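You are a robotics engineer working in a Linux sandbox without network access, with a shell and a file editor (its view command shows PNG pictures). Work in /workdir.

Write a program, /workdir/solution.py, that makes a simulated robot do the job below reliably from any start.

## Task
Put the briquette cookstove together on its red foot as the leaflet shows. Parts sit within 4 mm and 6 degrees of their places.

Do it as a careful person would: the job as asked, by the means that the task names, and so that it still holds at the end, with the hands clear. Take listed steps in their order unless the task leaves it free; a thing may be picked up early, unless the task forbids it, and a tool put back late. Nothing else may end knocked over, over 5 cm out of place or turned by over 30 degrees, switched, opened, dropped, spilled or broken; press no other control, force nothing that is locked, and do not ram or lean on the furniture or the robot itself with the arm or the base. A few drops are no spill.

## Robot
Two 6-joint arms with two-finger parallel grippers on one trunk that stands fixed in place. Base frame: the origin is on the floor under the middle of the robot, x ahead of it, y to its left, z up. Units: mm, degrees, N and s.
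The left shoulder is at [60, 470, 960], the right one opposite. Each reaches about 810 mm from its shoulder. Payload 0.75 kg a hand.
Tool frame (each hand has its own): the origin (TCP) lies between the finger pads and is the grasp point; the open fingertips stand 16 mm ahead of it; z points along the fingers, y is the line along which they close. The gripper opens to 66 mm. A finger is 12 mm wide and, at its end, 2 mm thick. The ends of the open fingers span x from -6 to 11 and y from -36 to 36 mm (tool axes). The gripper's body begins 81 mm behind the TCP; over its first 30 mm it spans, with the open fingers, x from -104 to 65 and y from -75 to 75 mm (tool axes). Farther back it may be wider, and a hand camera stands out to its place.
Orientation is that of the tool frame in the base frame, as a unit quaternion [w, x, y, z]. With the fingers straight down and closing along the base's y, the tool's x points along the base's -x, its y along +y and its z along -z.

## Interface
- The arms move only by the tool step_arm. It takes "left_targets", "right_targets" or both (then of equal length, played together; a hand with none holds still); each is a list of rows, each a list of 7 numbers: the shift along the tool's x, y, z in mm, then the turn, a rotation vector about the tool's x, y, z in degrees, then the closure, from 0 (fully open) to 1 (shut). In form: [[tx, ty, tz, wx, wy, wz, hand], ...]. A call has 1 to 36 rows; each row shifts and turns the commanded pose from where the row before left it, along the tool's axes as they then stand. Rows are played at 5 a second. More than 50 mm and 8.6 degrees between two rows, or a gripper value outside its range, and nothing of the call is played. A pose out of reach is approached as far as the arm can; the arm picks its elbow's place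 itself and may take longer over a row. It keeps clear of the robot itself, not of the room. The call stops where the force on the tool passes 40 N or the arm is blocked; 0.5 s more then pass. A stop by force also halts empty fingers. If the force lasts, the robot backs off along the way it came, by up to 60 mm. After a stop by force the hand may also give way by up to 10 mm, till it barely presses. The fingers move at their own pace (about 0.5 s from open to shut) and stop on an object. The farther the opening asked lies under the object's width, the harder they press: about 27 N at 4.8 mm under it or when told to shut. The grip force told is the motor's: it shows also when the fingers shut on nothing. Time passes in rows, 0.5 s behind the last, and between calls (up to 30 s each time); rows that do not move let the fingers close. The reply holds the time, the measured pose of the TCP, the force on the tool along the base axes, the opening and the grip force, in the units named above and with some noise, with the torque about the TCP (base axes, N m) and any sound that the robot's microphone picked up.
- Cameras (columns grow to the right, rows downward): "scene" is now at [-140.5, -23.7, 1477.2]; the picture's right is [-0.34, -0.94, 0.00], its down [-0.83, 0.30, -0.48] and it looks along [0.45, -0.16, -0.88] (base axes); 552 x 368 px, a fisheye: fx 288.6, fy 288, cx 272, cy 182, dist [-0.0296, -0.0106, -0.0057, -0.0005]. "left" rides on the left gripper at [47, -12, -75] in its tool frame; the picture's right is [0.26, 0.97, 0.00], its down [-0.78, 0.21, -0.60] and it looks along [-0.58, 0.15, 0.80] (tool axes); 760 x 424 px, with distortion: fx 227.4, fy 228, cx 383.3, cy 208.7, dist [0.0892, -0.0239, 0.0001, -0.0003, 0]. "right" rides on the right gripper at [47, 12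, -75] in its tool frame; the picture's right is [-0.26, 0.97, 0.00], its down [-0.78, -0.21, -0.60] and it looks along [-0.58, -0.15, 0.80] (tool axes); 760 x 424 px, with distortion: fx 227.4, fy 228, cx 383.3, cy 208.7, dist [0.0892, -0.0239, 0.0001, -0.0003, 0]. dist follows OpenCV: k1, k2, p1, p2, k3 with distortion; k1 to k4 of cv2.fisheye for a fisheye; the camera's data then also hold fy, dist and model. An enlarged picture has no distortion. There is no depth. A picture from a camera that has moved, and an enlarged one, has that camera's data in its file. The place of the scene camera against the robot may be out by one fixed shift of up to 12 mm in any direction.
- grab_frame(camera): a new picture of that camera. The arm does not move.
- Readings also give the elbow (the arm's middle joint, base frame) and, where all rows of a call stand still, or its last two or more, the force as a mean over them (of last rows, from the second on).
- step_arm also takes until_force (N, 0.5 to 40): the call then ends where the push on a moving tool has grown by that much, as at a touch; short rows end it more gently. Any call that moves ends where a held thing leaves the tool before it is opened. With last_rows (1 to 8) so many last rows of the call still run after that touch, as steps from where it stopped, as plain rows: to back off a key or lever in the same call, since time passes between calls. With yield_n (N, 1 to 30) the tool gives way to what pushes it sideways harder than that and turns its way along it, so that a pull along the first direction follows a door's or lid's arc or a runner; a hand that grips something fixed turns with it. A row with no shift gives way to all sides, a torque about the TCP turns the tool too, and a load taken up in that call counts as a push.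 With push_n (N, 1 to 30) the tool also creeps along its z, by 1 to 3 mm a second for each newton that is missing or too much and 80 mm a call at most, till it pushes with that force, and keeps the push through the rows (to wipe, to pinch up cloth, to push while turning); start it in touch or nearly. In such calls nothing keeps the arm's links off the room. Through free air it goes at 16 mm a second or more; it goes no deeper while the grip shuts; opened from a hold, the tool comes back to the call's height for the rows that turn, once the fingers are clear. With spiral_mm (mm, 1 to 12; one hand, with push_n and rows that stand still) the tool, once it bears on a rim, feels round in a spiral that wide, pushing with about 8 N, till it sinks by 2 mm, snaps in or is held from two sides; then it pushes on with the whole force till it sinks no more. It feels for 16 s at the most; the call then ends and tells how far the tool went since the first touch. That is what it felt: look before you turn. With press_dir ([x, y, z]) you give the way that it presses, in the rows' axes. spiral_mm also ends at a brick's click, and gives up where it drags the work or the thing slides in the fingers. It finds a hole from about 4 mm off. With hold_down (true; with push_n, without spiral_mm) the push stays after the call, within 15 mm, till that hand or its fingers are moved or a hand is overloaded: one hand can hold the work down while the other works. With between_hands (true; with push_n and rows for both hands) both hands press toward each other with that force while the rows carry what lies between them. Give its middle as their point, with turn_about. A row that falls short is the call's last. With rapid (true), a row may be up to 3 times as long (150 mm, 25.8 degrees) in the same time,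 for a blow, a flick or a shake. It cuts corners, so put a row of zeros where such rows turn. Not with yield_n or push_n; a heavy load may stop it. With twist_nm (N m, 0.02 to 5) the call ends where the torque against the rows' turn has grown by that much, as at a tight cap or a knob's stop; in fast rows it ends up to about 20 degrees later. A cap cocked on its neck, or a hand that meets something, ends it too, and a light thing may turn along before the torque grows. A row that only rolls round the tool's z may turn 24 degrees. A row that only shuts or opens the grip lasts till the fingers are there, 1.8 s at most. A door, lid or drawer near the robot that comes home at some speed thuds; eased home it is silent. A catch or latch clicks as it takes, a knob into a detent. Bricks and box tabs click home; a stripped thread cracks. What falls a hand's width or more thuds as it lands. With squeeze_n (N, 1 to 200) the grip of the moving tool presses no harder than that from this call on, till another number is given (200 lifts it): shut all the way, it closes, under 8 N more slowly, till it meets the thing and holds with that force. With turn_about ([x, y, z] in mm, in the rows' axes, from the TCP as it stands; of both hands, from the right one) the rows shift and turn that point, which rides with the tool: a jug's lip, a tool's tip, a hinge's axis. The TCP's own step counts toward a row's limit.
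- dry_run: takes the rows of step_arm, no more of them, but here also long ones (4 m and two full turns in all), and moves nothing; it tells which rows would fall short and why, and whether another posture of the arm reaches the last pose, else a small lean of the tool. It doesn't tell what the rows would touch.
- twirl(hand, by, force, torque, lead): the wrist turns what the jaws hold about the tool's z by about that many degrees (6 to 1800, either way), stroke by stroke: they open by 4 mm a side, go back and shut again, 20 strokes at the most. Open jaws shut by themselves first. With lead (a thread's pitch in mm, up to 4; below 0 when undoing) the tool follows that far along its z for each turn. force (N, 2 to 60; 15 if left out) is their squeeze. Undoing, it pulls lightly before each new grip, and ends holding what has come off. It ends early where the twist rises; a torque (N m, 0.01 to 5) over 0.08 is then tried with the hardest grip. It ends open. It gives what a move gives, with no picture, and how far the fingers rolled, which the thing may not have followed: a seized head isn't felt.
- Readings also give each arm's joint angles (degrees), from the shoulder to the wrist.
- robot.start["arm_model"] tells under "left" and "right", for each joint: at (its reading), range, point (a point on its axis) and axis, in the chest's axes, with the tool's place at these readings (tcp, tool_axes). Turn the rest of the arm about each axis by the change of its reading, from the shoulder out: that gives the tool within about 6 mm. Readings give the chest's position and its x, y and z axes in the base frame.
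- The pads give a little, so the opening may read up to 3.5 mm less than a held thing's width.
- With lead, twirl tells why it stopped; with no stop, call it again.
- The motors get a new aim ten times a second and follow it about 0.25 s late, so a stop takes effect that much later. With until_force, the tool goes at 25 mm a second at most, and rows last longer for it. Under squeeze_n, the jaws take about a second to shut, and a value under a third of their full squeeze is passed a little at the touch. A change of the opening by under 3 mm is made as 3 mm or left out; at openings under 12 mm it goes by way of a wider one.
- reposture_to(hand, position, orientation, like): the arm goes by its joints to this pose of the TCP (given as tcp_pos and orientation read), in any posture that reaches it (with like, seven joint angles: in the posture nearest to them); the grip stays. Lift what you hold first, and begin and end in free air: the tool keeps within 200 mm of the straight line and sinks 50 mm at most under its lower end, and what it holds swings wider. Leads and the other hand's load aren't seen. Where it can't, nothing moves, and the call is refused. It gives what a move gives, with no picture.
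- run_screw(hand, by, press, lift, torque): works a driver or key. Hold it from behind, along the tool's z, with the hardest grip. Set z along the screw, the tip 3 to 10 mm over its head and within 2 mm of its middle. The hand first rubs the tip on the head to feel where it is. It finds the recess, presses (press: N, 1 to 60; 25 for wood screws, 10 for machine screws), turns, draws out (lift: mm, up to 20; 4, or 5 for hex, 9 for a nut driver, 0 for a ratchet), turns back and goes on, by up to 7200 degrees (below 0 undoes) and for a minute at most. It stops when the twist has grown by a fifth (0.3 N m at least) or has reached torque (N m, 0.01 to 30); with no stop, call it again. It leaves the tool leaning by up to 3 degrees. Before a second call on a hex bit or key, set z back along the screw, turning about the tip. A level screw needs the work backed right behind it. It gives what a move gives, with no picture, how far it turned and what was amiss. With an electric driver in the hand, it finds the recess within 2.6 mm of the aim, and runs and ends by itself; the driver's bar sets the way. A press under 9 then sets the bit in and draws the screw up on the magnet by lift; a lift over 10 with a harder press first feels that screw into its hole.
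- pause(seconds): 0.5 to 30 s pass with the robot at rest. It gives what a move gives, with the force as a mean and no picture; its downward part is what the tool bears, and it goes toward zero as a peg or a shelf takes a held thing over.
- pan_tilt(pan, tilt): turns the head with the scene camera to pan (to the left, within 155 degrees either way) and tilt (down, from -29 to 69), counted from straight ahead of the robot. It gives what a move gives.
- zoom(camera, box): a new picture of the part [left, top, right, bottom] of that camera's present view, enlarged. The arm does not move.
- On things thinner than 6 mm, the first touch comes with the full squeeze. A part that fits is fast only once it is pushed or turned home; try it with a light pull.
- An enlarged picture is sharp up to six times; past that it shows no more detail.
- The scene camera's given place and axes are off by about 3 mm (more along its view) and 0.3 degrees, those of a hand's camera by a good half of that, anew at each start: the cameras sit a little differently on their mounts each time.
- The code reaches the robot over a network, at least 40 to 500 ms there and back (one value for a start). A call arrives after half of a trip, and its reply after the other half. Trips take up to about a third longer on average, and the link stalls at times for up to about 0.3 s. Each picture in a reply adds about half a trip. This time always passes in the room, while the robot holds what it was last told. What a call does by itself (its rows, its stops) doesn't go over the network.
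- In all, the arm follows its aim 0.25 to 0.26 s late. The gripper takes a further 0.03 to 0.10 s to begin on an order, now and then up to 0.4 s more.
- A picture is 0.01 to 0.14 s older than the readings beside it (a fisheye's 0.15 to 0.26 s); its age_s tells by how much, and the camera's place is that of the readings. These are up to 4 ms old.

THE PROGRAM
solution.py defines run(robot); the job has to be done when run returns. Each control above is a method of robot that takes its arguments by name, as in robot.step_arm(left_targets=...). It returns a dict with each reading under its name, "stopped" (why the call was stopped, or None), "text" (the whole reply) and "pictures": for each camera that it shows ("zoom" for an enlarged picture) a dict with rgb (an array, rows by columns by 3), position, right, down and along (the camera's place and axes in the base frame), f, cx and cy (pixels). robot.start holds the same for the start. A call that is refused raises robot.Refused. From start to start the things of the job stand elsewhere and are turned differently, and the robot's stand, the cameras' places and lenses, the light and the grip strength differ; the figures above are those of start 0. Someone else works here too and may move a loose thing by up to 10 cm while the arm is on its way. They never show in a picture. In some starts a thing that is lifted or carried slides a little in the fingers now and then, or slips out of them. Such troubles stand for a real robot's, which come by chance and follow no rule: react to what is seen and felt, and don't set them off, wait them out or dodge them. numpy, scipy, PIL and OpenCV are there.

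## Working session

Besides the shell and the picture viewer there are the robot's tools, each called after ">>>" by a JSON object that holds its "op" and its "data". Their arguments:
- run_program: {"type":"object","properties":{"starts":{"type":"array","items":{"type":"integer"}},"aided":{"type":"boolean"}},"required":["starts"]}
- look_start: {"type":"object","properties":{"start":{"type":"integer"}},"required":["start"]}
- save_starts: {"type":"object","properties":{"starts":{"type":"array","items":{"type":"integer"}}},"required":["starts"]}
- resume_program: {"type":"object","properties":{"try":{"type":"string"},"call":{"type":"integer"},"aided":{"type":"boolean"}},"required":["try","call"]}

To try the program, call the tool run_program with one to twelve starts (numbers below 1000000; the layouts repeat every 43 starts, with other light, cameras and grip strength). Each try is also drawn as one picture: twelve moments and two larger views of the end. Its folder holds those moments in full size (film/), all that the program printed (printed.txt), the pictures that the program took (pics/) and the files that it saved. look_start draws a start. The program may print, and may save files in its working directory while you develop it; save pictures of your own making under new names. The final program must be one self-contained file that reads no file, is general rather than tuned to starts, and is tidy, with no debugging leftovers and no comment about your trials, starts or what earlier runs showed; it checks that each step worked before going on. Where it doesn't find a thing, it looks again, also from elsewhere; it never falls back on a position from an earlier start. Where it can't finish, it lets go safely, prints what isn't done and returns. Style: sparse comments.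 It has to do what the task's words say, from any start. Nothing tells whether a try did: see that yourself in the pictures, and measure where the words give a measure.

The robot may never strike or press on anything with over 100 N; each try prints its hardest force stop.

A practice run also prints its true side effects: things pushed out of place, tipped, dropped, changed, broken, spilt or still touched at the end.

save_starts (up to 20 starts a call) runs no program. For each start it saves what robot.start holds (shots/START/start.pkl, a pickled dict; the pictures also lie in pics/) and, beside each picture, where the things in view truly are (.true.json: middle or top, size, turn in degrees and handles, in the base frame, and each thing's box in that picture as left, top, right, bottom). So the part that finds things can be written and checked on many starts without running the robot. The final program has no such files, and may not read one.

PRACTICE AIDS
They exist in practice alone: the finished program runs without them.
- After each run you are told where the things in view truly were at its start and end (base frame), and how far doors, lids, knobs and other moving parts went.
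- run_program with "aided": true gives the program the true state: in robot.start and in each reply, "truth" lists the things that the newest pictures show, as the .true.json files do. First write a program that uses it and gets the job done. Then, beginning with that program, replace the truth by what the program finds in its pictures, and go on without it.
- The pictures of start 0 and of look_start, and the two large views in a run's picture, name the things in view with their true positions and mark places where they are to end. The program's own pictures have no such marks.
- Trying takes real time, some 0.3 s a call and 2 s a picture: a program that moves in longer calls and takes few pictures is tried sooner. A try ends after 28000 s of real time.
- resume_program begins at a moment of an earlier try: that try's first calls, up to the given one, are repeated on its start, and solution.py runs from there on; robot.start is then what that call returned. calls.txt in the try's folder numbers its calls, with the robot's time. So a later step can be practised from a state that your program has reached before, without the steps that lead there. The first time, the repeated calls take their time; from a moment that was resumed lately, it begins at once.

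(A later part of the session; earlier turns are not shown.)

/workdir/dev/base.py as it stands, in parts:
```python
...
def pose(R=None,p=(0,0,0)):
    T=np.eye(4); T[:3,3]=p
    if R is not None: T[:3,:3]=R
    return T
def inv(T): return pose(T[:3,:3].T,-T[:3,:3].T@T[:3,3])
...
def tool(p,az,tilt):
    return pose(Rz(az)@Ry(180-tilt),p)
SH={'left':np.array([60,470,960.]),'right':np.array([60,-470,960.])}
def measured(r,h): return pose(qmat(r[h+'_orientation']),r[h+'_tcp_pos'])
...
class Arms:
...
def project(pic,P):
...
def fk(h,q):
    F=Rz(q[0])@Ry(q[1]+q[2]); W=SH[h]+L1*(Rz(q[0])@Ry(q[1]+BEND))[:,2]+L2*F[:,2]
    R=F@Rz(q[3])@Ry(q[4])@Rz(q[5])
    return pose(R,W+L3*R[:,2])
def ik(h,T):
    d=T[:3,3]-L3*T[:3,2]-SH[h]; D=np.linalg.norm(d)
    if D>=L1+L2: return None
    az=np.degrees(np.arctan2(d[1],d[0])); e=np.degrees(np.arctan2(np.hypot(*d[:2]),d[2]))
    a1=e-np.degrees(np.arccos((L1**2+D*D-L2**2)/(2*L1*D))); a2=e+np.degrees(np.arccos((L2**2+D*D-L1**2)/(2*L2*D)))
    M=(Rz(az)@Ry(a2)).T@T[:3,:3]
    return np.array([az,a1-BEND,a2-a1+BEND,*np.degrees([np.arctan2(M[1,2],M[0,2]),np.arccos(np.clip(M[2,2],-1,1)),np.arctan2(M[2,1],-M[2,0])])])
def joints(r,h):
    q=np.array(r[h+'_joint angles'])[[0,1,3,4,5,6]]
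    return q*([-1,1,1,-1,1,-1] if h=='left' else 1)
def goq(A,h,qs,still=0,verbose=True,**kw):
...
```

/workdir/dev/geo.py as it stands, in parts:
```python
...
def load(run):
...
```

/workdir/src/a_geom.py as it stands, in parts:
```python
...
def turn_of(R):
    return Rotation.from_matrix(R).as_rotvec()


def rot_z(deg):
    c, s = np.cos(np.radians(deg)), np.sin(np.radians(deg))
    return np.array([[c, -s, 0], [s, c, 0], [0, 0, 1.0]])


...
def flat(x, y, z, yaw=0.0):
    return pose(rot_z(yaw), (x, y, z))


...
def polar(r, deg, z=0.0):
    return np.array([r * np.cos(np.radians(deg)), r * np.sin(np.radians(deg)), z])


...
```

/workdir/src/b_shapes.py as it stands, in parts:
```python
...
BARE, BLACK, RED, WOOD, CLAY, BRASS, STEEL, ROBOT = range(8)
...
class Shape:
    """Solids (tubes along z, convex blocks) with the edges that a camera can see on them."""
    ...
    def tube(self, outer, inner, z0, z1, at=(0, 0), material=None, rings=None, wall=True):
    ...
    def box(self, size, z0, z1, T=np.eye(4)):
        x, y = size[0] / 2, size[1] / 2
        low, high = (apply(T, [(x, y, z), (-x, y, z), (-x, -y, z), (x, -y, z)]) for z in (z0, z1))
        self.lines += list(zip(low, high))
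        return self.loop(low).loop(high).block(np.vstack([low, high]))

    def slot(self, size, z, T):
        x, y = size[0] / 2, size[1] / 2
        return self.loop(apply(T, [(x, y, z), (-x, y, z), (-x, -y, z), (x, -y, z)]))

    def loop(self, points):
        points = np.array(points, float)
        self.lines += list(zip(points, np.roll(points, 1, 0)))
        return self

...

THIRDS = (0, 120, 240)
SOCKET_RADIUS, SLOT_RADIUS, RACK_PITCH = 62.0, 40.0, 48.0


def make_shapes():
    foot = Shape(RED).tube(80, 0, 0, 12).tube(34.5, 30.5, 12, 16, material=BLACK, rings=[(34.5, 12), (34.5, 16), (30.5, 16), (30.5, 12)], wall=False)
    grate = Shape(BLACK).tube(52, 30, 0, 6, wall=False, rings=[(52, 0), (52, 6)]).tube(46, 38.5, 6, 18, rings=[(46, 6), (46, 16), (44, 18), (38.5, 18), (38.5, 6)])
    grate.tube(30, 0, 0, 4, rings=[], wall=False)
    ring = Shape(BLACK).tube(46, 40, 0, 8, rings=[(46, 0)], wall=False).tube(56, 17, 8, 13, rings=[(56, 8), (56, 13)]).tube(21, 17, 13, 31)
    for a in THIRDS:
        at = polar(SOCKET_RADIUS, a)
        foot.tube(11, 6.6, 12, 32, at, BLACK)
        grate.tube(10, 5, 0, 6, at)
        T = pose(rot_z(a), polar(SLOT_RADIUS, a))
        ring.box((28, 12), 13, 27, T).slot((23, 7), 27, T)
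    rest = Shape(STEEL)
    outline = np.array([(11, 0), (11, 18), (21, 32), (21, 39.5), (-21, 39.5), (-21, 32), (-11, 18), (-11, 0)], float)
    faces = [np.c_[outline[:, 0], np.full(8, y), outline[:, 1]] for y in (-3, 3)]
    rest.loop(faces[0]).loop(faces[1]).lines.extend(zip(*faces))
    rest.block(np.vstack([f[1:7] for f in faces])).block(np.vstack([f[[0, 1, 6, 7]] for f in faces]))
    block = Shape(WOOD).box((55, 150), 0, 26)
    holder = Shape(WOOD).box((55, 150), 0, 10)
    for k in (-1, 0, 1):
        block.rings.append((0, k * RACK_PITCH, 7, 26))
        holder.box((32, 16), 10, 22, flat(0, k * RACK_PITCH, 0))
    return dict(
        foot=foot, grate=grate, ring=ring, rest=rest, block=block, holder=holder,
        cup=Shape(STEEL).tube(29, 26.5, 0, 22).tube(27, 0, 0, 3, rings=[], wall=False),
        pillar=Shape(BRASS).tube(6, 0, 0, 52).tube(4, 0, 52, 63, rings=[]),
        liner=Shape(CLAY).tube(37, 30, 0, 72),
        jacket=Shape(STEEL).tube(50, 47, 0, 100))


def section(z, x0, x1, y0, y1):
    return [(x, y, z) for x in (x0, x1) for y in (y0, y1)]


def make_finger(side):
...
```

```bash
cd /workdir && python - <<'E'
import re
s=open('src/b_shapes.py').read()
a=s.index('THIRDS = ');b=s.index('def section')
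s=s[:a]+'''THIRDS = (0, 120, 240)
SOCKET_RADIUS, SLOT_RADIUS, RACK_PITCH = 60.2, 40.0, 48.0


def make_shapes():
    foot = Shape(RED).tube(80, 0, 0, 15, rings=[(80, 0), (80, 13.3)])
    foot.tube(34.1, 30.3, 15, 17.6, material=BLACK, rings=[(34.1, 15.3), (34.1, 17.4), (30.3, 16.7), (30.3, 15.3)], wall=False)
    grate = Shape(BLACK).tube(52, 0, 0, 5, wall=False).tube(45, 39.5, 15, 18, rings=[], wall=False)
    grate.tube(46.4, 38.1, 5, 15.7, rings=[(46.4, 5), (46.4, 15.7), (38.1, 15.4), (38.1, 5)])
    ring = Shape(BLACK).tube(45.6, 40, 0, 8.5, rings=[(45.6, 0)], wall=False)
    ring.tube(56, 18, 8.5, 13.1, rings=[(56, 8.5), (56, 13.1)]).tube(22, 18, 13.1, 31)
    for a in THIRDS:
        at = polar(SOCKET_RADIUS, a)
        foot.tube(11, 6.3, 15, 32, at, BLACK, rings=[(11, 15.3), (11, 32), (6.1, 31.3)])
        grate.tube(11.4, 4.7, 0, 4.6, at)
        T = pose(rot_z(a), polar(SLOT_RADIUS, a))
        ring.box((26.6, 12.4), 13.1, 26, T).slot((22.5, 6.4), 25.3, T)
    rest = Shape(STEEL)
    half = [(10.1, 0), (10.1, 18.5), (21, 30.3), (21, 39.7)]
    outline = np.array(half + [(-x, z) for x, z in half[::-1]])
    faces = [np.c_[outline[:, 0], np.full(8, y), outline[:, 1]] for y in (-3, 3)]
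    rest.loop(faces[0]).loop(faces[1]).lines.extend(zip(*faces))
    rest.block(np.vstack([f[1:7] for f in faces])).block(np.vstack([f[[0, 1, 6, 7]] for f in faces]))
    block = Shape(WOOD).box((55, 150), 0, 26)
    holder = Shape(WOOD).box((55, 150), 0, 10)
    for k in (-1, 0, 1):
        block.rings.append((0, k * RACK_PITCH, 7, 26))
        holder.box((32, 17.5), 10, 22, flat(0, k * RACK_PITCH, 0))
    return dict(
        foot=foot, grate=grate, ring=ring, rest=rest, block=block, holder=holder,
        cup=Shape(STEEL).tube(29, 26.2, 0, 22).tube(27, 0, 0, 3, rings=[], wall=False),
        pillar=Shape(BRASS).tube(5.8, 0, 0, 51).tube(3.7, 0, 51, 63, rings=[]),
        liner=Shape(CLAY).tube(37, 29, 0, 72),
        jacket=Shape(STEEL).tube(50, 47, 0, 100))


'''+s[b:]
open('src/b_shapes.py','w').write(s)
E
cat > dev/cal.py <<'E'
exec(open('/workdir/dev/vz.py').read())
exec(open('/workdir/dev/base.py').read())
ALL=pickle.load(open('/workdir/dev/handposes.pkl','rb'))
for run,h,q,M,T,cov,qc in ALL:
    qq=q[[0,1,3,4,5,6]]*([-1,1,1,-1,1,-1] if h=='left' else 1)
    qt=ik(h,T)
    print(run[4:],h[0],qq.round(0),'dq',(qt-qq).round(1),'dp',(T[:3,3]-M[:3,3]).round(1),'sd',np.sqrt(np.diag(cov))[:3].round(1),np.degrees(np.sqrt(np.diag(cov))[3:]).round(1), 'qm-qc',(qq-qc).round(1))
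E
python dev/cal.py
```

```text
start4 l [-34.  52.  45.  -1.  68.   0.] dq [ 0.9 -3.6  6.6 -4.1 -5.8 -6.4] dp [-3.3 -1.6  4.4] sd [0.9 0.3 0.4] [0.1 0.4 0.1] qm-qc [ 0.3 -0.2  0.1 -0.6  0.4  0.3]
start4 l [-24.  55.  41. -22.  70.  60.] dq [ 1.  -4.   7.4 -4.5 -5.7 -4.8] dp [-0.7  1.1  8.5] sd [0.2 0.4 0.4] [0.1 0.1 0.1] qm-qc [-0.1 -0.2 -0.8 -0.5  0.5  0. ]
start4 l [-44.  55.  41.  21.  70. -60.] dq [ 1.  -3.4  6.1 -4.1 -5.2 -7.2] dp [-4.2 -1.2  0.6] sd [0.9 0.9 0.5] [0.4 0.4 0.2] qm-qc [ 0.2 -0.3 -0.7 -0.5  0.3  0.5]
start4 r [35. 28. 87.  0. 65. -0.] dq [ 0.9  1.1 -1.9 -3.5  2.4  2.1] dp [ 3.1 -3.1  0.5] sd [0.2 0.2 0.3] [0.1 0.1 0. ] qm-qc [-0.4 -0.4  0.3  0.3  0.3 -0.2]
start4 r [ 49.  22. 103. -29.  46.  77.] dq [ 0.5  1.1 -1.9 -2.8  2.6  1. ] dp [ 6.1 -0.   3. ] sd [0.1 0.1 0.1] [0.  0.1 0. ] qm-qc [-0.3  0.6 -0.6  0.8  0.4 -0.9]
start4 r [ 22.  21. 103.  30.  46. -78.] dq [ 0.9  1.  -1.7 -3.4  2.3  2.6] dp [-2.   0.3 -3.7] sd [0.1 0.2 0.2] [0.1 0.1 0. ] qm-qc [ 0.1 -0.4 -0.5  0.1  0.4 -0. ]
start4 r [28. 51. 47.  0. 72. -0.] dq [ 1.   2.3 -4.5 -3.5  3.9  2.2] dp [ 1.9 -0.7 -0.2] sd [0.3 0.4 0.3] [0.2 0.1 0.1] qm-qc [-0.  -0.2  0.1  0.3  0.  -0.1]
start4 r [ 38.  50.  55. -22.  64.  63.] dq [ 0.9  2.1 -3.9 -3.2  3.6  1.1] dp [3.4 0.8 2.8] sd [0.3 0.2 0.5] [0.1 0.2 0.1] qm-qc [-0.2  2.3 -1.1  0.6  0.7 -0.7]
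start4 r [ 18.  48.  55.  23.  64. -63.] dq [ 1.1  1.8 -3.7 -3.8  3.2  3.1] dp [-0.5  1.8 -4.2] sd [0.1 0.2 0.2] [0.1 0.1 0. ] qm-qc [ 0.1 -0.  -0.7 -0.1  0.3  0.2]
start4 r [51. 52. 44.  0. 84. -0.] dq [ 0.6  2.  -3.8 -3.3  3.5  1.6] dp [ 3.9 -3.3  0.5] sd [0.2 0.1 0.2] [0.  0.1 0. ] qm-qc [-0.3  0.2 -1.2 -0.   0.6 -0.2]
start4 r [ 61.  41.  72. -25.  57.  67.] dq [ 0.5  1.5 -2.5 -3.   2.8  1. ] dp [ 5.8 -0.2  2.2] sd [0.1 0.1 0.1] [0.  0.1 0. ] qm-qc [-0.2  1.9 -0.5  0.   0.4 -0.3]
start4 r [ 41.  38.  72.  24.  57. -67.] dq [ 0.7  1.4 -2.8 -3.8  3.2  2.8] dp [ 0.  -1.9 -3.8] sd [0.2 0.2 0.3] [0.1 0.1 0. ] qm-qc [ 0.1 -0.4 -0.6 -0.4  0.5  0.4]
start4 r [ 26.  45.  59. -22.  65.  62.] dq [ 1.1  1.8 -3.3 -3.3  3.3  1.4] dp [3.2 1.1 3.7] sd [0.2 0.2 0.2] [0.1 0.1 0.1] qm-qc [-0.4  2.1 -0.6  1.   0.1 -0.7]
start4 r [  6.  44.  59.  23.  65. -62.] dq [ 1.2  1.4 -3.  -3.9  2.7  3.2] dp [-0.9  2.8 -3.2] sd [0.1 0.2 0.3] [0.1 0.1 0.1] qm-qc [ 0.1  0.8 -0.3  0.5  0.2  0.2]
start4 r [ 1. 28. 91.  1. 62. -1.] dq [ 1.3  0.8 -1.7 -3.1  2.3  2.4] dp [ 0.7 -0.1  1.8] sd [0.7 0.9 0.5] [0.5 0.4 0.3] qm-qc [ 0.   1.8 -0.4  1.1  0.2 -0.8]
start4 r [ 15.  19. 107. -30.  45.  79.] dq [ 1.3  1.2 -2.1 -3.   3.   1.6] dp [5.6 1.5 4.1] sd [0.2 0.4 0.2] [0.2 0.1 0.1] qm-qc [-0.2  0.1 -0.5  1.3  0.1 -0.8]
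start4 r [-13.  19. 107.  32.  45. -80.] dq [ 1.6  0.6 -1.4 -3.6  1.8  3.1] dp [-1.5  6.7 -2.4] sd [0.2 0.2 0.2] [0.1 0.1 0. ] qm-qc [ 0.2 -0.1 -0.2  0.8  0.2 -0.4]
start4 r [ 10.   6. 124.   1.  51.  -1.] dq [ 1.3  0.9 -1.3 -3.5  1.9  2.5] dp [ 1.3 -2.   0.8] sd [0.1 0.2 0.2] [0.1 0.1 0. ] qm-qc [-0.2  1.  -0.3  1.   0.1 -0.8]
start4 r [ 31.  -1. 136. -36.  40.  94.] dq [ 0.8  1.1 -1.6 -2.7  2.4  1.2] dp [ 7.1 -1.   4.1] sd [0.2 0.1 0.2] [0.1 0.1 0. ] qm-qc [-0.3 -0.9 -0.3  0.9 -0.2 -0.7]
start4 r [-12.  -1. 136.  38.  41. -95.] dq [ 1.6  0.7 -1.1 -3.5  1.5  3. ] dp [-2.6  5.5 -2.1] sd [0.1 0.1 0.2] [0.1 0.  0. ] qm-qc [ 0.2 -0.4 -0.3  1.1  0.7 -0.6]
start8 l [-59.  53.  44.   0.  63.  -0.] dq [-2.2 -0.2 -0.2  5.6 -1.5  1.1] dp [-3.3 -9.8  6.9] sd [0.2 0.2 0.3] [0.1 0.1 0. ] qm-qc [ 0.2  0.4 -1.2  0.2  0.9 -0. ]
start8 l [-47.  56.  42. -32.  65.  67.] dq [-2.1 -0.7  1.   4.7 -3.   2.2] dp [-3.4 -7.2 -3.7] sd [0.2 0.2 0.2] [0.1 0.1 0. ] qm-qc [-0.3 -0.1 -1.5  0.9  0.8 -0.9]
start8 l [-72.  56.  43.  32.  65. -67.] dq [-2.3  0.2 -1.1  5.1 -0.6  1.6] dp [ -9.6 -14.2  14.1] sd [0.2 0.2 0.1] [0.  0.1 0. ] qm-qc [ 0.  -0.1 -1.2 -0.2  0.8  0.6]
start8 l [-43.  52.  50.  -0.  60.  -0.] dq [-2.1 -1.2  1.9  5.6 -3.   1. ] dp [-1.7 -7.9  5.4] sd [0.2 0.3 0.3] [0.1 0.1 0.1] qm-qc [-0.2  2.4 -0.4 -0.1  0.2 -0. ]
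start8 l [-32.  56.  41. -27.  67.  63.] dq [-2.1 -2.1  3.8  5.  -4.5  2.6] dp [-2.7 -5.2 -2.6] sd [0.2 0.3 0.4] [0.1 0.1 0.1] qm-qc [-0.3 -0.2 -0.6  0.1  0.2 -0.2]
start8 l [-53.  56.  40.  26.  68. -62.] dq [-2.3 -0.8  1.1  5.5 -1.5  1. ] dp [ -5.5 -12.4  11.9] sd [0.3 0.3 0.2] [0.1 0.2 0.1] qm-qc [ 0.3 -0.3 -1.1 -0.7  0.6  1. ]
start8 l [-34.  36.  77.  -0.  68.   0.] dq [-2.2 -0.6  0.4  5.4 -1.7  1.3] dp [ 3.5 -4.5  4.5] sd [0.3 0.4 0.3] [0.2 0.2 0.1] qm-qc [-0.1  1.8 -0.3 -0.3  0.1  0.1]
start8 l [-21.  27.  95. -28.  49.  75.] dq [-2.  -0.7  0.4  5.  -2.   1.7] dp [-1.1 -2.3 -1.2] sd [0.1 0.2 0.2] [0.1 0.  0. ] qm-qc [-0.2  1.5 -0.7  0.3  1.  -0.4]
start8 l [-46.  25.  96.  29.  48. -75.] dq [-2.6 -0.4 -0.1  5.1 -0.6  1.3] dp [ -1.9 -15.    9.8] sd [0.5 0.2 0.2] [0.  0.2 0. ] qm-qc [ 0.1 -0.9 -0.1 -0.2  0.4  0.3]
start8 l [-11.  24.  93.  -0.  62.   0.] dq [-2.3 -1.1  0.8  6.  -1.4  0.6] dp [ 2.3 -0.5  5.3] sd [0.4 0.2 0.3] [0.1 0.2 0.1] qm-qc [-0.2 -0.6 -0.2 -0.5  0.3  0.3]
start8 l [  3.  18. 108. -31.  45.  80.] dq [-1.9 -1.7  1.8  5.3 -2.9  1.9] dp [-4.9 -0.   0.2] sd [0.2 0.2 0.3] [0.1 0.  0. ] qm-qc [-0.2 -0.  -0.4 -0.2  0.7 -0.2]
start8 l [-25.  17. 108.  30.  45. -79.] dq [-3.2  0.4 -1.5  5.2  2.1 -2.5] dp [  4.2 -14.8  10.2] sd [1.1 2.9 0.6] [1.5 0.2 2.8] qm-qc [ 0.1 -0.9 -0.4 -1.3  0.2  1. ]
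start8 r [44. 28. 87.  0. 65. -0.] dq [-2.2 -1.1  0.3  5.   2.1 -0.6] dp [-3.6 -5.8  8. ] sd [0.2 0.2 0.2] [0.1 0.1 0. ] qm-qc [-0.4 -0.9  0.5  0.3  0.5 -0.2]
start8 r [ 58.  22. 103. -30.  46.  78.] dq [-1.8 -1.2  0.8  4.4  1.4  0.1] dp [ -2.1 -13.6   0.9] sd [0.2 0.1 0.1] [0.  0.1 0. ] qm-qc [-0.2  0.4 -0.3  0.1  0.2 -0.2]
start8 r [ 31.  21. 103.  31.  46. -78.] dq [-2.8 -0.8 -0.   4.8  3.  -0.6] dp [ 3.  -7.2 10.9] sd [0.1 0.3 0.2] [0.1 0.  0.1] qm-qc [ 0.  -0.7 -0.3  0.4  0.2  0.1]
start8 r [29. 52. 38.  1. 90. -0.] dq [-2.1 -0.9  0.1  4.9  1.7 -0.6] dp [-2.8 -5.7  8.5] sd [0.2 0.1 0.1] [0.  0.1 0. ] qm-qc [-0.1 -0.  -0.3  0.7  0.3 -0.4]
start8 r [ 40.  39.  69. -23.  61.  64.] dq [-2.  -1.   0.5  5.2  1.2 -0.5] dp [-3.8 -9.6  1.2] sd [0.2 0.1 0.3] [0.1 0.2 0.1] qm-qc [-0.3  1.8 -0.5  0.7  0.2 -0.8]
start8 r [ 18.  37.  69.  24.  61. -65.] dq [-2.3 -0.3 -0.5  4.9  2.7 -0.2] dp [ 1.  -7.6 11.5] sd [0.1 0.2 0.2] [0.1 0.1 0. ] qm-qc [-0.1 -0.5 -0.2  0.5  0.1 -0. ]
start8 r [10. 23. 99.  1. 59. -1.] dq [-2.4 -0.5 -0.5  5.3  2.3 -0.8] dp [-2.6 -1.2  6.8] sd [0.7 0.3 0.5] [0.1 0.4 0.1] qm-qc [-0.1  1.5 -0.1  1.2 -0.2 -0.8]
start8 r [ 25.  15. 113. -31.  43.  82.] dq [-2.  -0.6 -0.4  5.4  1.8 -0.6] dp [-6.  -8.1  0.5] sd [0.8 0.8 0.5] [0.4 0.4 0.2] qm-qc [-0.3 -0.3 -0.5  1.5  0.  -1.2]
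start8 r [ 26.   3. 128.   1.  50.  -1.] dq [-2.6 -1.2  0.3  5.   2.  -1.1] dp [-4.9 -2.1  6. ] sd [0.1 0.2 0.2] [0.1 0.1 0. ] qm-qc [-0.4  0.9 -0.2  1.2 -0.2 -1.1]
start8 r [ 49.  -4. 139. -37.  40.  96.] dq [-2.1 -1.3  0.5  4.7  1.6 -0.4] dp [ -6.  -12.5   0.2] sd [0.2 0.1 0.2] [0.1 0.1 0. ] qm-qc [-0.2 -0.8 -0.4  0.5  0.1 -0.3]
start8 r [  4.  -4. 139.  38.  40. -97.] dq [-3.3 -0.3 -0.5  4.3  3.3 -0.8] dp [ 3.8 -3.3  9.3] sd [0.1 0.1 0.2] [0.1 0.  0. ] qm-qc [-0.  -0.8 -0.   1.   0.2 -0.7]
start12 l [-47.  57.  39.  -0.  54.   0.] dq [-0.5 -0.  -0.7  0.9  1.  -1.7] dp [-2.7 -1.8  3.4] sd [0.2 0.2 0.3] [0.1 0.1 0. ] qm-qc [ 0.  -0.  -0.3 -0.2  0.9  0.1]
start12 l [-32.  46.  59.  -0.  77.   0.] dq [-0.3 -0.3 -0.3  0.3  0.7 -1.1] dp [-1.4 -1.1  3.6] sd [0.4 0.3 0.3] [0.1 0.2 0.1] qm-qc [ 0.   2.4 -1.2 -0.4  0.7  0.2]
start12 l [-21.  35.  83. -26.  53.  71.] dq [-0.2 -0.7  1.   0.4 -0.4 -0.8] dp [-2.6  0.7  1.3] sd [0.1 0.3 0.3] [0.1 0.  0. ] qm-qc [-0.2  1.9 -0.7  0.1  0.6 -0.4]
start12 l [-44.  32.  83.  26.  53. -70.] dq [-0.4  0.2 -1.2 -0.3  1.5 -0.7] dp [-0.8 -3.7  3.8] sd [0.3 0.3 0.1] [0.1 0.1 0. ] qm-qc [ 0.2 -0.5 -0.7 -0.6  0.5  0.6]
start12 l [-51.  34.  76.   0.  70.  -0.] dq [-0.5 -0.3 -0.2  0.5  0.5 -1.5] dp [-2.  -1.7  4. ] sd [0.1 0.2 0.2] [0.1 0.  0. ] qm-qc [ 0.1 -0.3 -0.7  0.2  0.7 -0.3]
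start12 l [-39.  28.  94. -28.  49.  74.] dq [-0.2 -0.7  0.5  0.4  0.  -1.2] dp [-2.   0.3  2.6] sd [0.1 0.1 0.2] [0.1 0.  0. ] qm-qc [-0.2  1.4 -0.5  0.5  0.4 -0.4]
start12 l [-63.  26.  94.  28.  49. -74.] dq [-0.5  0.4 -1.5 -0.2  1.5 -0.8] dp [-1.6 -4.3  4. ] sd [0.1 0.1 0.1] [0.  0.1 0. ] qm-qc [ 0.1 -0.7 -0.6 -0.4  0.7  0.4]
start12 r [38. 53. 44.  0. 74. -0.] dq [ 0.3 -2.9  6.   0.8 -6.7  0.5] dp [-1.3  6.3  0.7] sd [0.2 0.2 0.1] [0.1 0.1 0. ] qm-qc [-0.2 -0.4  0.6  0.1  0.1 -0.1]
start12 r [ 48.  50.  52. -22.  65.  62.] dq [ 0.4 -2.   3.7  0.8 -4.5  1.2] dp [-4.7  7.5  0.7] sd [0.4 0.2 0.2] [0.1 0.2 0. ] qm-qc [-0.2  1.2 -0.6  0.2  0.3 -0.4]
start12 r [ 29.  49.  53.  22.  65. -62.] dq [ 0.5 -2.1  3.8  0.7 -5.4  0.2] dp [2.1 5.1 3.7] sd [0.2 0.3 0.3] [0.1 0.1 0. ] qm-qc [ 0.3 -0.5 -0.5 -0.6  0.3  0.5]
start12 r [52. 36. 76. -0. 69. -1.] dq [ 0.5 -0.9  1.9  1.1 -4.1  0.6] dp [-2.6  9.4 -0.9] sd [0.2 0.1 0.2] [0.1 0.1 0. ] qm-qc [-0.3  1.5 -0.3 -0.1  0.2 -0.7]
start12 r [ 65.  27.  95. -29.  49.  75.] dq [ 0.6 -0.7  1.2  1.4 -3.2  0.4] dp [-8.8  8.8 -0.7] sd [0.2 0.2 0.2] [0.  0.1 0. ] qm-qc [-0.1  0.9 -0.4 -0.2  0.5 -0.3]
start12 r [ 39.  26.  95.  28.  48. -75.] dq [ 0.8 -1.   1.8  1.  -4.5  0.6] dp [2.4 5.9 2.1] sd [0.2 0.2 0.2] [0.1 0.1 0. ] qm-qc [ 0.2 -0.8 -0.2 -0.2 -0.  -0.1]
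start12 r [ 29.  40.  68. -23.  62.  64.] dq [ 0.2 -2.6  4.7  0.2 -5.4  1.4] dp [-4.   4.6  1.2] sd [0.2 0.2 0.2] [0.1 0.1 0.1] qm-qc [-0.2  1.7 -0.3  0.6  0.2 -0.8]
start12 r [  8.  38.  68.  24.  62. -65.] dq [ 0.1 -2.4  3.6  0.3 -4.9  0.7] dp [ 2.2 -0.8  5.6] sd [0.2 0.1 0.3] [0.  0.1 0.1] qm-qc [ 0.1 -0.3 -0.4  0.4  0.4 -0.3]
start12 r [-1. 35. 77.  1. 68. -1.] dq [-0.9 -2.2  4.1  1.4 -5.4 -1. ] dp [ 0.6 -3.4 -0.4] sd [0.8 0.6 0.6] [0.2 0.5 0.1] qm-qc [ 0.   0.8 -0.4  1.2 -0.  -0.9]
start12 r [ 11.  27.  95. -28.  48.  74.] dq [-1.5 -2.5  3.8  2.7 -5.4 -2.5] dp [-3.7 -1.1  1.7] sd [0.8 1.  0.6] [0.5 0.4 0.3] qm-qc [-0.2  0.9 -0.4  1.2 -0.  -0.8]
start12 r [-14.  26.  95.  30.  49. -76.] dq [-0.9 -1.4  2.6  2.2 -4.3 -1.7] dp [ 1.2 -9.5  2. ] sd [0.3 0.4 0.5] [0.2 0.1 0.1] qm-qc [ 0.   0.  -0.5  0.8  0.7 -0.4]
start12 r [ 22.  14. 112.   1.  55.  -1.] dq [ 0.2 -1.7  2.8  0.7 -4.7  0.8] dp [-0.   3.5 -0.6] sd [0.1 0.2 0.2] [0.1 0.1 0. ] qm-qc [-0.4  0.9 -0.3  0.8  0.2 -1.2]
start12 r [ 40.   7. 125. -35.  41.  88.] dq [ 0.7 -1.5  2.3  0.2 -3.6  2. ] dp [-8.   7.  -1.2] sd [0.1 0.1 0.2] [0.  0.1 0. ] qm-qc [-0.1 -0.6 -0.5  0.5  0.2 -0.8]
start12 r [  4.   7. 125.  36.  41. -89.] dq [-0.  -1.3  2.1  1.2 -4.3 -0.1] dp [ 3.2 -4.6  0.8] sd [0.1 0.1 0.2] [0.1 0.  0. ] qm-qc [ 0.1 -0.6 -0.2  0.6  0.4 -0.5]
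```

```bash
cd /workdir && cat > dev/cal2.py <<'E'
exec(open('/workdir/dev/vz.py').read())
exec(open('/workdir/dev/base.py').read())
ALL=pickle.load(open('/workdir/dev/handposes.pkl','rb'))
def feats(h,q):
    T=fk(h,q); cols=[]
    def tw(T2): E=inv(T)@T2; return np.r_[E[:3,3],np.degrees(turn_of(E[:3,:3]))]
    J=np.stack([tw(fk(h,q+.01*e))*100 for e in np.eye(6)],1)
    dz=(T[:3,:3]@J[:3])[2]/8.
    return T,J,dz
def model(h,q,qc,kind):
    T,J,dz=feats(h,q); cols=[];sd=[]
    if 'j' in kind: cols.append(J); sd+=[2]*6
    if 't' in kind: cols.append(np.eye(6)); sd+=[2,2,2,.3,.3,.3]
    if 'T' in kind: cols.append(np.eye(6)); sd+=[4,4,4,2,2,2]
    if 'g' in kind: cols.append(J*dz); sd+=[1]*6
    if 'b' in kind: cols.append(np.r_[T[:3,:3].T,np.zeros((3,3))]); sd+=[3]*3
    if 'w' in kind: cols.append(np.r_[np.zeros((3,3)),T[:3,:3].T]); sd+=[2]*3
    if 'f' in kind: cols.append(J*np.tanh((q-qc-[0,.5,-.4,.2,.3,0])*3)); sd+=[.2]*6
    if 'l' in kind: cols.append(J*(q-[0,30,80,0,60,0])/60); sd+=[.5]*6
    return np.hstack(cols)*sd,np.array(sd)
G={}
for run,h,q,M,T,cov,qc in ALL:
    qq=q[[0,1,3,4,5,6]]*([-1,1,1,-1,1,-1] if h=='left' else 1)
    E=inv(M)@T
    if np.degrees(np.sqrt(np.diag(cov))[3:]).max()>.35: continue
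    G.setdefault((run,h),[]).append((qq,qc,np.r_[E[:3,3],np.degrees(turn_of(E[:3,:3]))]))
W=np.array([1,1,1,3,3,3.])
for kind in ('j','T','jt','jT','jtg','jTg','jTgb','jTgbf','jTgbl','jTgbw','Tb','Tbw','Tg'):
    res=[]
    for (run,h),L in G.items():
        if len(L)<6: continue
        A=[model(h,q,qc,kind)[0]*W[:,None] for q,qc,e in L]; b=[e*W for q,qc,e in L]
        for i in range(len(L)):
            AA=np.vstack(A[:i]+A[i+1:]); bb=np.concatenate(b[:i]+b[i+1:])
            x=np.linalg.solve(AA.T@AA+np.eye(AA.shape[1])*.5,AA.T@bb); res.append((b[i]-A[i]@x)/W)
        if kind in('jt','jTg'):
            AA=np.vstack(A); bb=np.concatenate(b); x=np.linalg.solve(AA.T@AA+np.eye(AA.shape[1])*.5,AA.T@bb); print('  ',run,h,(x*model(h,*L[0][:2],kind)[1]).round(1))
    res=np.array(res); print(kind,np.sqrt((res**2).mean(0)),np.abs(res).max(0))
E
python dev/cal2.py
```

```text
j [2.31 2.21 1.48 0.46 0.32 0.27] [6.06 5.87 3.94 0.96 0.65 0.56]
T [3.7  4.76 4.25 2.34 2.5  0.7 ] [ 9.84 10.85 12.62  4.23  4.53  2.99]
   008_start4 right [ 0.9  0.7 -1.1 -3.3  1.6  2.  -1.9 -0.  -0.5  0.3  0.2  0. ]
   008_start8 left [-2.1 -0.4  0.3  4.9 -1.9  1.7  1.5  0.5 -2.  -0.6  0.   0. ]
   008_start8 right [-2.  -0.4  0.   4.7  1.5 -0.3  1.1 -0.6 -4.  -0.5 -0.1 -0. ]
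   008_start12 left [-0.1 -0.  -0.4  0.3  0.3 -0.9  1.3 -2.3 -1.4 -0.2  0.2 -0. ]
   008_start12 right [ 0.2 -1.   1.8  1.1 -3.8  0.3  2.1 -0.9 -1.   0.4 -0.1  0. ]
jt [1.94 2.11 1.36 0.28 0.25 0.22] [6.14 6.86 3.82 0.61 0.8  0.52]
jT [1.95 2.12 1.37 0.28 0.25 0.22] [6.15 6.87 3.82 0.61 0.82 0.53]
jtg [1.95 2.   1.4  0.24 0.26 0.19] [6.22 6.35 4.29 0.62 0.73 0.48]
   008_start4 right [ 0.9  1.3 -0.3 -3.3  1.8  1.  -1.9  0.  -2.1  0.3  0.2  1.  -0.   0.2  1.7  0.7  0.8  0. ]
   008_start8 left [-2.1 -1.3  1.4  4.9 -1.8  0.9  1.2  0.7 -2.2 -0.7 -0.1  0.9  0.  -0.7  1.8 -0.6  0.9  0. ]
   008_start8 right [-2.  -0.1 -0.1  4.7  1.5 -0.1  1.  -0.6 -4.6 -0.5 -0.1 -0.1  0.   0.3 -0.2 -0.  -0.   0. ]
   008_start12 left [-0.1 -0.1 -0.2  0.3  0.4 -0.5  1.2 -2.4 -1.6 -0.2  0.2 -0.5 -0.  -0.1  0.4 -0.4  0.   0. ]
   008_start12 right [ 0.2 -1.6  1.2  1.2 -3.9  0.2  2.2 -1.   0.6  0.4 -0.1  0.2 -0.  -0.2 -1.2 -0.7 -1.7  0. ]
jTg [1.97 2.01 1.41 0.23 0.26 0.19] [6.26 6.35 4.29 0.61 0.75 0.48]
jTgb [0.64 0.61 0.74 0.18 0.24 0.13] [2.52 2.01 2.34 0.59 0.67 0.37]
jTgbf [0.64 0.67 0.8  0.18 0.24 0.12] [2.04 1.84 2.51 0.52 0.69 0.36]
jTgbl [0.64 0.62 0.74 0.19 0.23 0.11] [2.06 1.81 2.16 0.59 0.62 0.27]
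jTgbw [0.62 0.55 0.69 0.19 0.21 0.14] [2.45 1.77 2.1  0.55 0.64 0.48]
Tb [2.67 4.12 3.85 2.34 2.5  0.7 ] [ 7.99 11.07 10.85  4.23  4.53  2.99]
Tbw [2.67 4.12 3.85 1.2  1.16 0.87] [ 7.99 11.07 10.85  2.85  3.71  2.37]
Tg [3.42 3.82 4.58 1.82 2.44 0.85] [ 8.6   8.07 13.23  3.84  4.95  2.99]
```

```bash
cd /workdir && sed -i "s/if kind in('jt','jTg')/if kind in('jtb','jtgb')/; s/for kind in (.*):/for kind in ('jb','jtb','jtgb','jtgbw'):/" dev/cal2.py && python dev/cal2.py
```

```text
jb [1.24 1.16 0.82 0.33 0.26 0.15] [2.99 2.77 1.85 0.89 0.81 0.44]
   008_start4 right [ 1.   0.1  0.1 -3.3  1.5  2.1  0.4 -0.1 -0.4  0.3 -0.   0.   7.3  2.2  1.8]
   008_start8 left [-1.4  0.3 -0.7  5.  -1.7  2.3  0.7  1.7 -2.9 -0.4  0.   0.1 -7.5 -4.5  0.5]
   008_start8 right [-1.5 -0.5  0.3  4.7  1.5  0.1  1.7  0.5 -3.7 -0.3 -0.1  0.   4.1 -3.4  0.7]
   008_start12 left [ 0.   0.1 -0.4  0.3  0.3 -0.8  1.2 -2.1 -1.1 -0.1  0.2 -0.  -1.5 -1.3  1.1]
   008_start12 right [ -0.3  -0.    0.    1.   -3.5  -0.1  -0.7  -2.1   0.8   0.1   0.2  -0.  -12.    0.1   0.1]
jtb [0.57 0.6  0.71 0.18 0.24 0.13] [1.58 2.03 2.37 0.62 0.67 0.4 ]
   008_start4 right [ 1.   0.2  0.2 -3.3  1.5  2.1  0.4 -0.  -0.5  0.3 -0.1  0.  -0.   0.   0.2 -0.  -0.1  0.   7.2  2.1  1.9]
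   008_start8 left [-1.5 -0.  -0.4  5.  -1.6  2.2  0.5  1.6 -3.  -0.4  0.   0.1  0.  -0.2  0.4 -0.3  0.6  0.  -7.2 -4.2  0.1]
   008_start8 right [-1.5 -0.2  0.2  4.8  1.4  0.1  1.6  0.5 -3.4 -0.3 -0.2  0.   0.   0.2 -0.1 -0.3 -0.2  0.   3.9 -3.5  1.6]
   008_start12 left [ 0.   0.2 -0.3  0.3  0.3 -0.8  1.1 -2.1 -1.1 -0.1  0.2 -0.  -0.  -0.   0.3 -0.6 -0.1  0.  -1.6 -1.2  1.7]
   008_start12 right [ -0.3   0.1   0.1   1.   -3.5  -0.1  -0.7  -2.1   0.7   0.1   0.2  -0.   -0.    0.1   0.1   0.1  -0.3   0.  -12.1   0.    0.3]
jtgb [0.63 0.61 0.73 0.18 0.24 0.13] [2.23 2.03 2.33 0.61 0.68 0.37]
jtgbw [0.61 0.56 0.69 0.19 0.21 0.14] [2.11 1.9  2.08 0.51 0.65 0.47]
```

```bash
cd /workdir
python - <<'E'
from PIL import Image
import numpy as np
ims=[np.array(Image.open(f'shots/{s}/pics/000_scene.png').convert('RGB'))[0:260,40:480] for s in range(0,20)]
Image.fromarray(np.vstack([np.hstack(ims[i:i+4]) for i in range(0,20,4)])).save('pics/a.png')
E
```

```text
(no output)
```

View /workdir/pics/a.png

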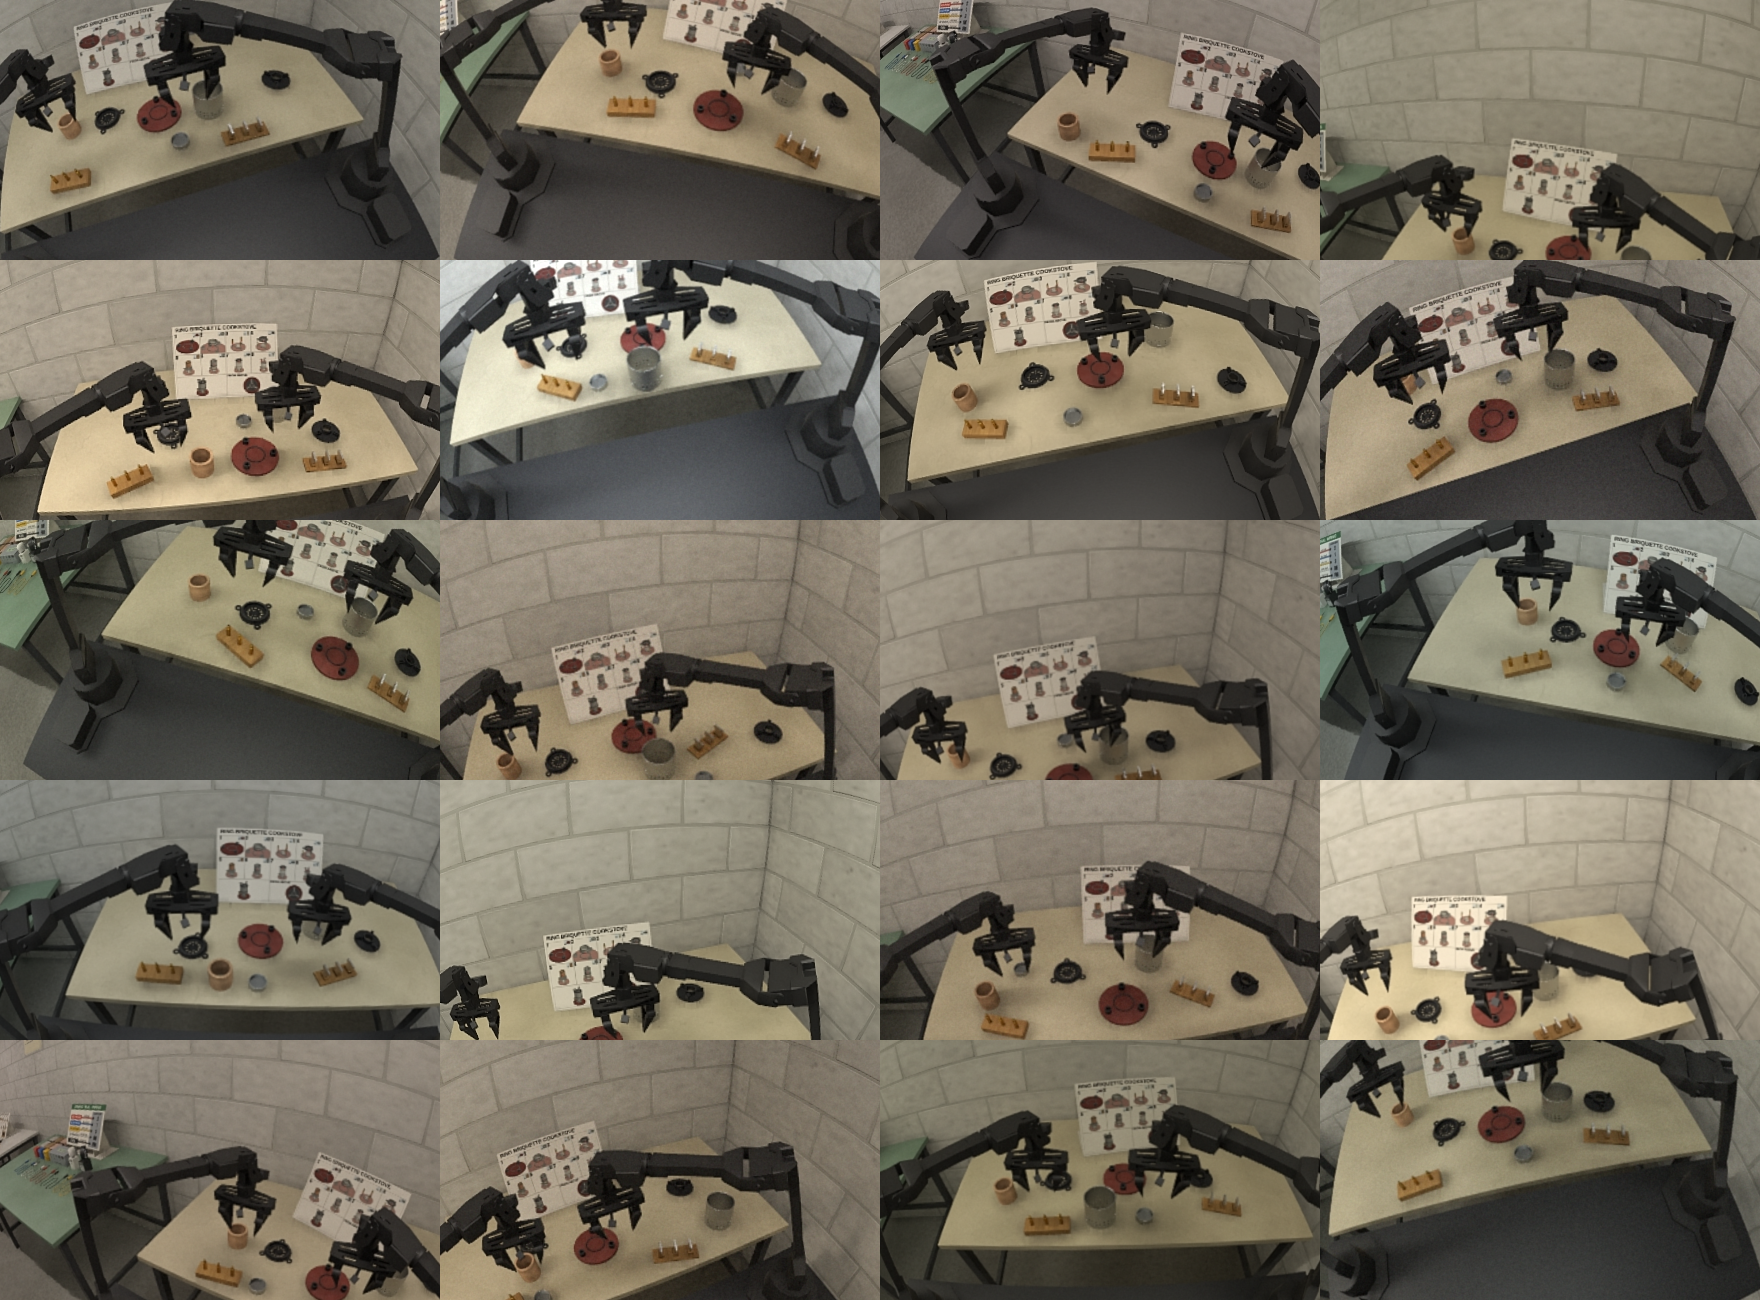

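```bash
cd /workdir && cat dev/e4.py; cat > dev/e6.py <<'E'
def run(robot):
    A=Arms(robot); out=[]
    robot.pan_tilt(pan=0,tilt=48)
    park={h:ik(h,tool((300,s*640,1020),s*35,0)) for h,s in (('left',1),('right',-1))}
    for h in SH: goq(A,h,park[h],0,False)
    full=robot.grab_frame(camera='scene')['pictures']['scene']
    def zoom(cam,pic,p,w):
        c=project(pic,np.array(p,float))[0]; H,W=pic['rgb'].shape[:2]; v=w if cam=='scene' else w*H/W
        x=np.clip(c[0],w,W-w-1); y=np.clip(c[1],v,H-v-1)
        return robot.zoom(camera=cam,box=[int(x-w),int(y-v),int(x+w),int(y+v)])['pictures']['zoom']
    wide=[zoom('scene',full,(480,y,760),92) for y in (380,0,-380)]
    log=[]
    h='left'; q0=ik(h,tool((420,-20,900),-54,30))
    goq(A,h,[ik(h,tool((420,0,1000),-54,30)),q0],2,False)
    def rec(tag,q):
        log.append((tag,q.copy(),ik(h,measured(A.r,h)),joints(A.r,h),A.r['clock'],A.r[h+'_wrist_force']))
    rec('start',q0)
    q=q0.copy(); d=np.array([.1,.3,.2,.15,.15,.15])
    for s,n in ((1,14),(-1,18),(1,14)):
        for i in range(n):
            q=q+s*d; goq(A,h,q,0,False); rec('step',q)
        for i in range(2):
            A.r=robot.pause(seconds=2); rec('pause',q)
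    rng=np.random.default_rng(1)
    for i in range(8):
        q=q0+rng.normal(size=6)*1.0
        amp=np.array([.5,2,1.2,.8,.8,.8])
        goq(A,h,[q+amp*k*(-1)**j for j,k in enumerate([1,1,.8,.8,.6,.6,.4,.4,.2,.2,0])],0,False); rec('dither',q)
    for i in range(8):
        q=q0+rng.normal(size=6)*1.0
        goq(A,h,[q+amp*1.5,q+amp*.5,q+amp*.15,q],0,False); rec('oneway',q)
    pickle.dump((full,wide,log),open('log.pkl','wb'))
E
cat dev/base.py dev/e6.py > solution.py
```

```text
def run(robot):
    A=Arms(robot); out={}
    def servo(h,T,n=3):
        qt=ik(h,T); qc=qt.copy(); goq(A,h,qc,0,False)
        for i in range(n):
            qc=qc+(qt-joints(A.r,h)); goq(A,h,qc,0,False)
        print('servo',(measured(A.r,h)[:3,3]-T[:3,3]).round(1),A.r[h+'_wrist_force'],A.r['stopped'])
    def grip(h,g):
        A.grip[h]=g; A.r=robot.step_arm(**{h+'_targets':[[0]*6+[g]]*3}); print('grip',g,A.r[h+'_opening'],A.r[h+'_gripper_force'])
    robot.pan_tilt(pan=0,tilt=48)
    s=np.array([456.4,-241.5,0])
    goq(A,'right',ik('right',tool(s+[0,0,860],0,0)))
    servo('right',tool(s+[0,0,800],0,0))
    servo('right',tool(s+[0,0,771],0,0))
    grip('right',1)
    T=A.cmd['right'].copy()
    for k in range(1,7):
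        goq(A,'right',ik('right',pose(T[:3,:3],T[:3,3]+[0,-15*k,0])),3); print(A.r['right_opening'])
    for k in range(1,7):
        goq(A,'right',ik('right',pose(Rz(-7*k)@T[:3,:3],T[:3,3]+[12*k,-90,0])),3); print(A.r['right_opening'])
    grip('right',0)
    T=A.cmd['right'].copy();T[2,3]+=150
    goq(A,'right',ik('right',T),3)
```

>>> {"op": "run_program", "data": {"starts": [0,5]}}

```text
start 0: the program ran to its end; ended at 129 s after 76 calls; force stops 0; side effects: none; picture: runs/009_start0/film.png
truly, at the start (base frame, mm): stove foot middle [559.0, 2.0, 756.0], turned -93.0 degrees; ash cup middle [411.0, -43.0, 751.0], turned -24.0 degrees; pillar middle [402.0, 397.0, 778.0], turned -97.0 degrees; pillar middle [395.0, 349.0, 778.0], turned -97.0 degrees; pillar middle [389.0, 301.0, 778.0], turned -97.0 degrees; grate middle [614.0, 197.0, 749.0], turned 70.0 degrees; clay liner middle [622.0, 340.0, 776.0], turned -174.0 degrees; stove jacket middle [521.0, -171.0, 790.0], turned -87.0 degrees; top ring middle [581.0, -454.0, 755.0], turned -176.0 degrees; pot rest middle [375.0, -201.0, 770.0], turned -90.0 degrees; pot rest middle [375.0, -249.0, 770.0], turned -90.0 degrees; pot rest middle [374.0, -297.0, 770.0], turned -90.0 degrees; pillar block middle [395.0, 349.0, 753.0], turned -97.0 degrees; slotted holder middle [375.0, -249.0, 751.0], turned -90.0 degrees
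truly, at the end (base frame, mm): stove foot middle [559.0, 2.0, 756.0], turned -93.0 degrees; ash cup middle [411.0, -43.0, 751.0], turned -24.0 degrees; pillar middle [402.0, 397.0, 778.0], turned -97.0 degrees; pillar middle [395.0, 349.0, 778.0], turned -97.0 degrees; pillar middle [389.0, 301.0, 778.0], turned -97.0 degrees; grate middle [614.0, 197.0, 749.0], turned 70.0 degrees; clay liner middle [622.0, 340.0, 776.0], turned -174.0 degrees; stove jacket middle [521.0, -171.0, 790.0], turned -87.0 degrees; top ring middle [581.0, -454.0, 755.0], turned -176.0 degrees; pot rest middle [375.0, -201.0, 770.0], turned -90.0 degrees; pot rest middle [375.0, -249.0, 770.0], turned -90.0 degrees; pot rest middle [374.0, -297.0, 770.0], turned -90.0 degrees; slotted holder middle [375.0, -249.0, 751.0], turned -90.0 degrees; pillar block middle [395.0, 349.0, 753.0], turned -97.0 degrees; leaflet middle [871.0, 58.0, 873.0], turned -99.0 degrees

start 5: the program ran to its end; ended at 128 s after 76 calls; force stops 0; side effects: none; picture: runs/009_start5/film.png
truly, at the start (base frame, mm): stove foot middle [586.0, -78.0, 756.0], turned -161.0 degrees; ash cup middle [428.0, 93.0, 751.0], turned 93.0 degrees; pillar middle [473.0, 267.0, 778.0], turned -122.0 degrees; pillar middle [448.0, 226.0, 778.0], turned -122.0 degrees; pillar middle [422.0, 185.0, 778.0], turned -122.0 degrees; grate middle [620.0, 169.0, 749.0], turned 108.0 degrees; clay liner middle [621.0, 348.0, 776.0], turned -85.0 degrees; stove jacket middle [413.0, -57.0, 790.0], turned 3.0 degrees; top ring middle [653.0, -398.0, 755.0], turned 76.0 degrees; pot rest middle [466.0, -247.0, 770.0], turned -119.0 degrees; pot rest middle [443.0, -289.0, 770.0], turned -119.0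 degrees; pot rest middle [419.0, -331.0, 770.0], turned -119.0 degrees; pillar block middle [448.0, 226.0, 753.0], turned -122.0 degrees; slotted holder middle [443.0, -289.0, 751.0], turned -119.0 degrees
truly, at the end (base frame, mm): stove foot middle [586.0, -78.0, 756.0], turned -161.0 degrees; ash cup middle [428.0, 93.0, 751.0], turned 93.0 degrees; pillar middle [473.0, 267.0, 778.0], turned -122.0 degrees; pillar middle [448.0, 226.0, 778.0], turned -122.0 degrees; pillar middle [422.0, 185.0, 778.0], turned -122.0 degrees; grate middle [620.0, 169.0, 749.0], turned 108.0 degrees; clay liner middle [621.0, 348.0, 776.0], turned -85.0 degrees; stove jacket middle [408.0, -47.0, 790.0], turned 3.0 degrees; top ring middle [653.0, -398.0, 755.0], turned 76.0 degrees; pot rest middle [466.0, -247.0, 770.0], turned -119.0 degrees; pot rest middle [443.0, -289.0, 770.0], turned -119.0 degrees; pot rest middle [419.0, -331.0, 770.0], turned -119.0 degrees; pillar block middle [448.0, 226.0, 753.0], turned -122.0 degrees; slotted holder middle [443.0, -289.0, 751.0], turned -119.0 degrees
```

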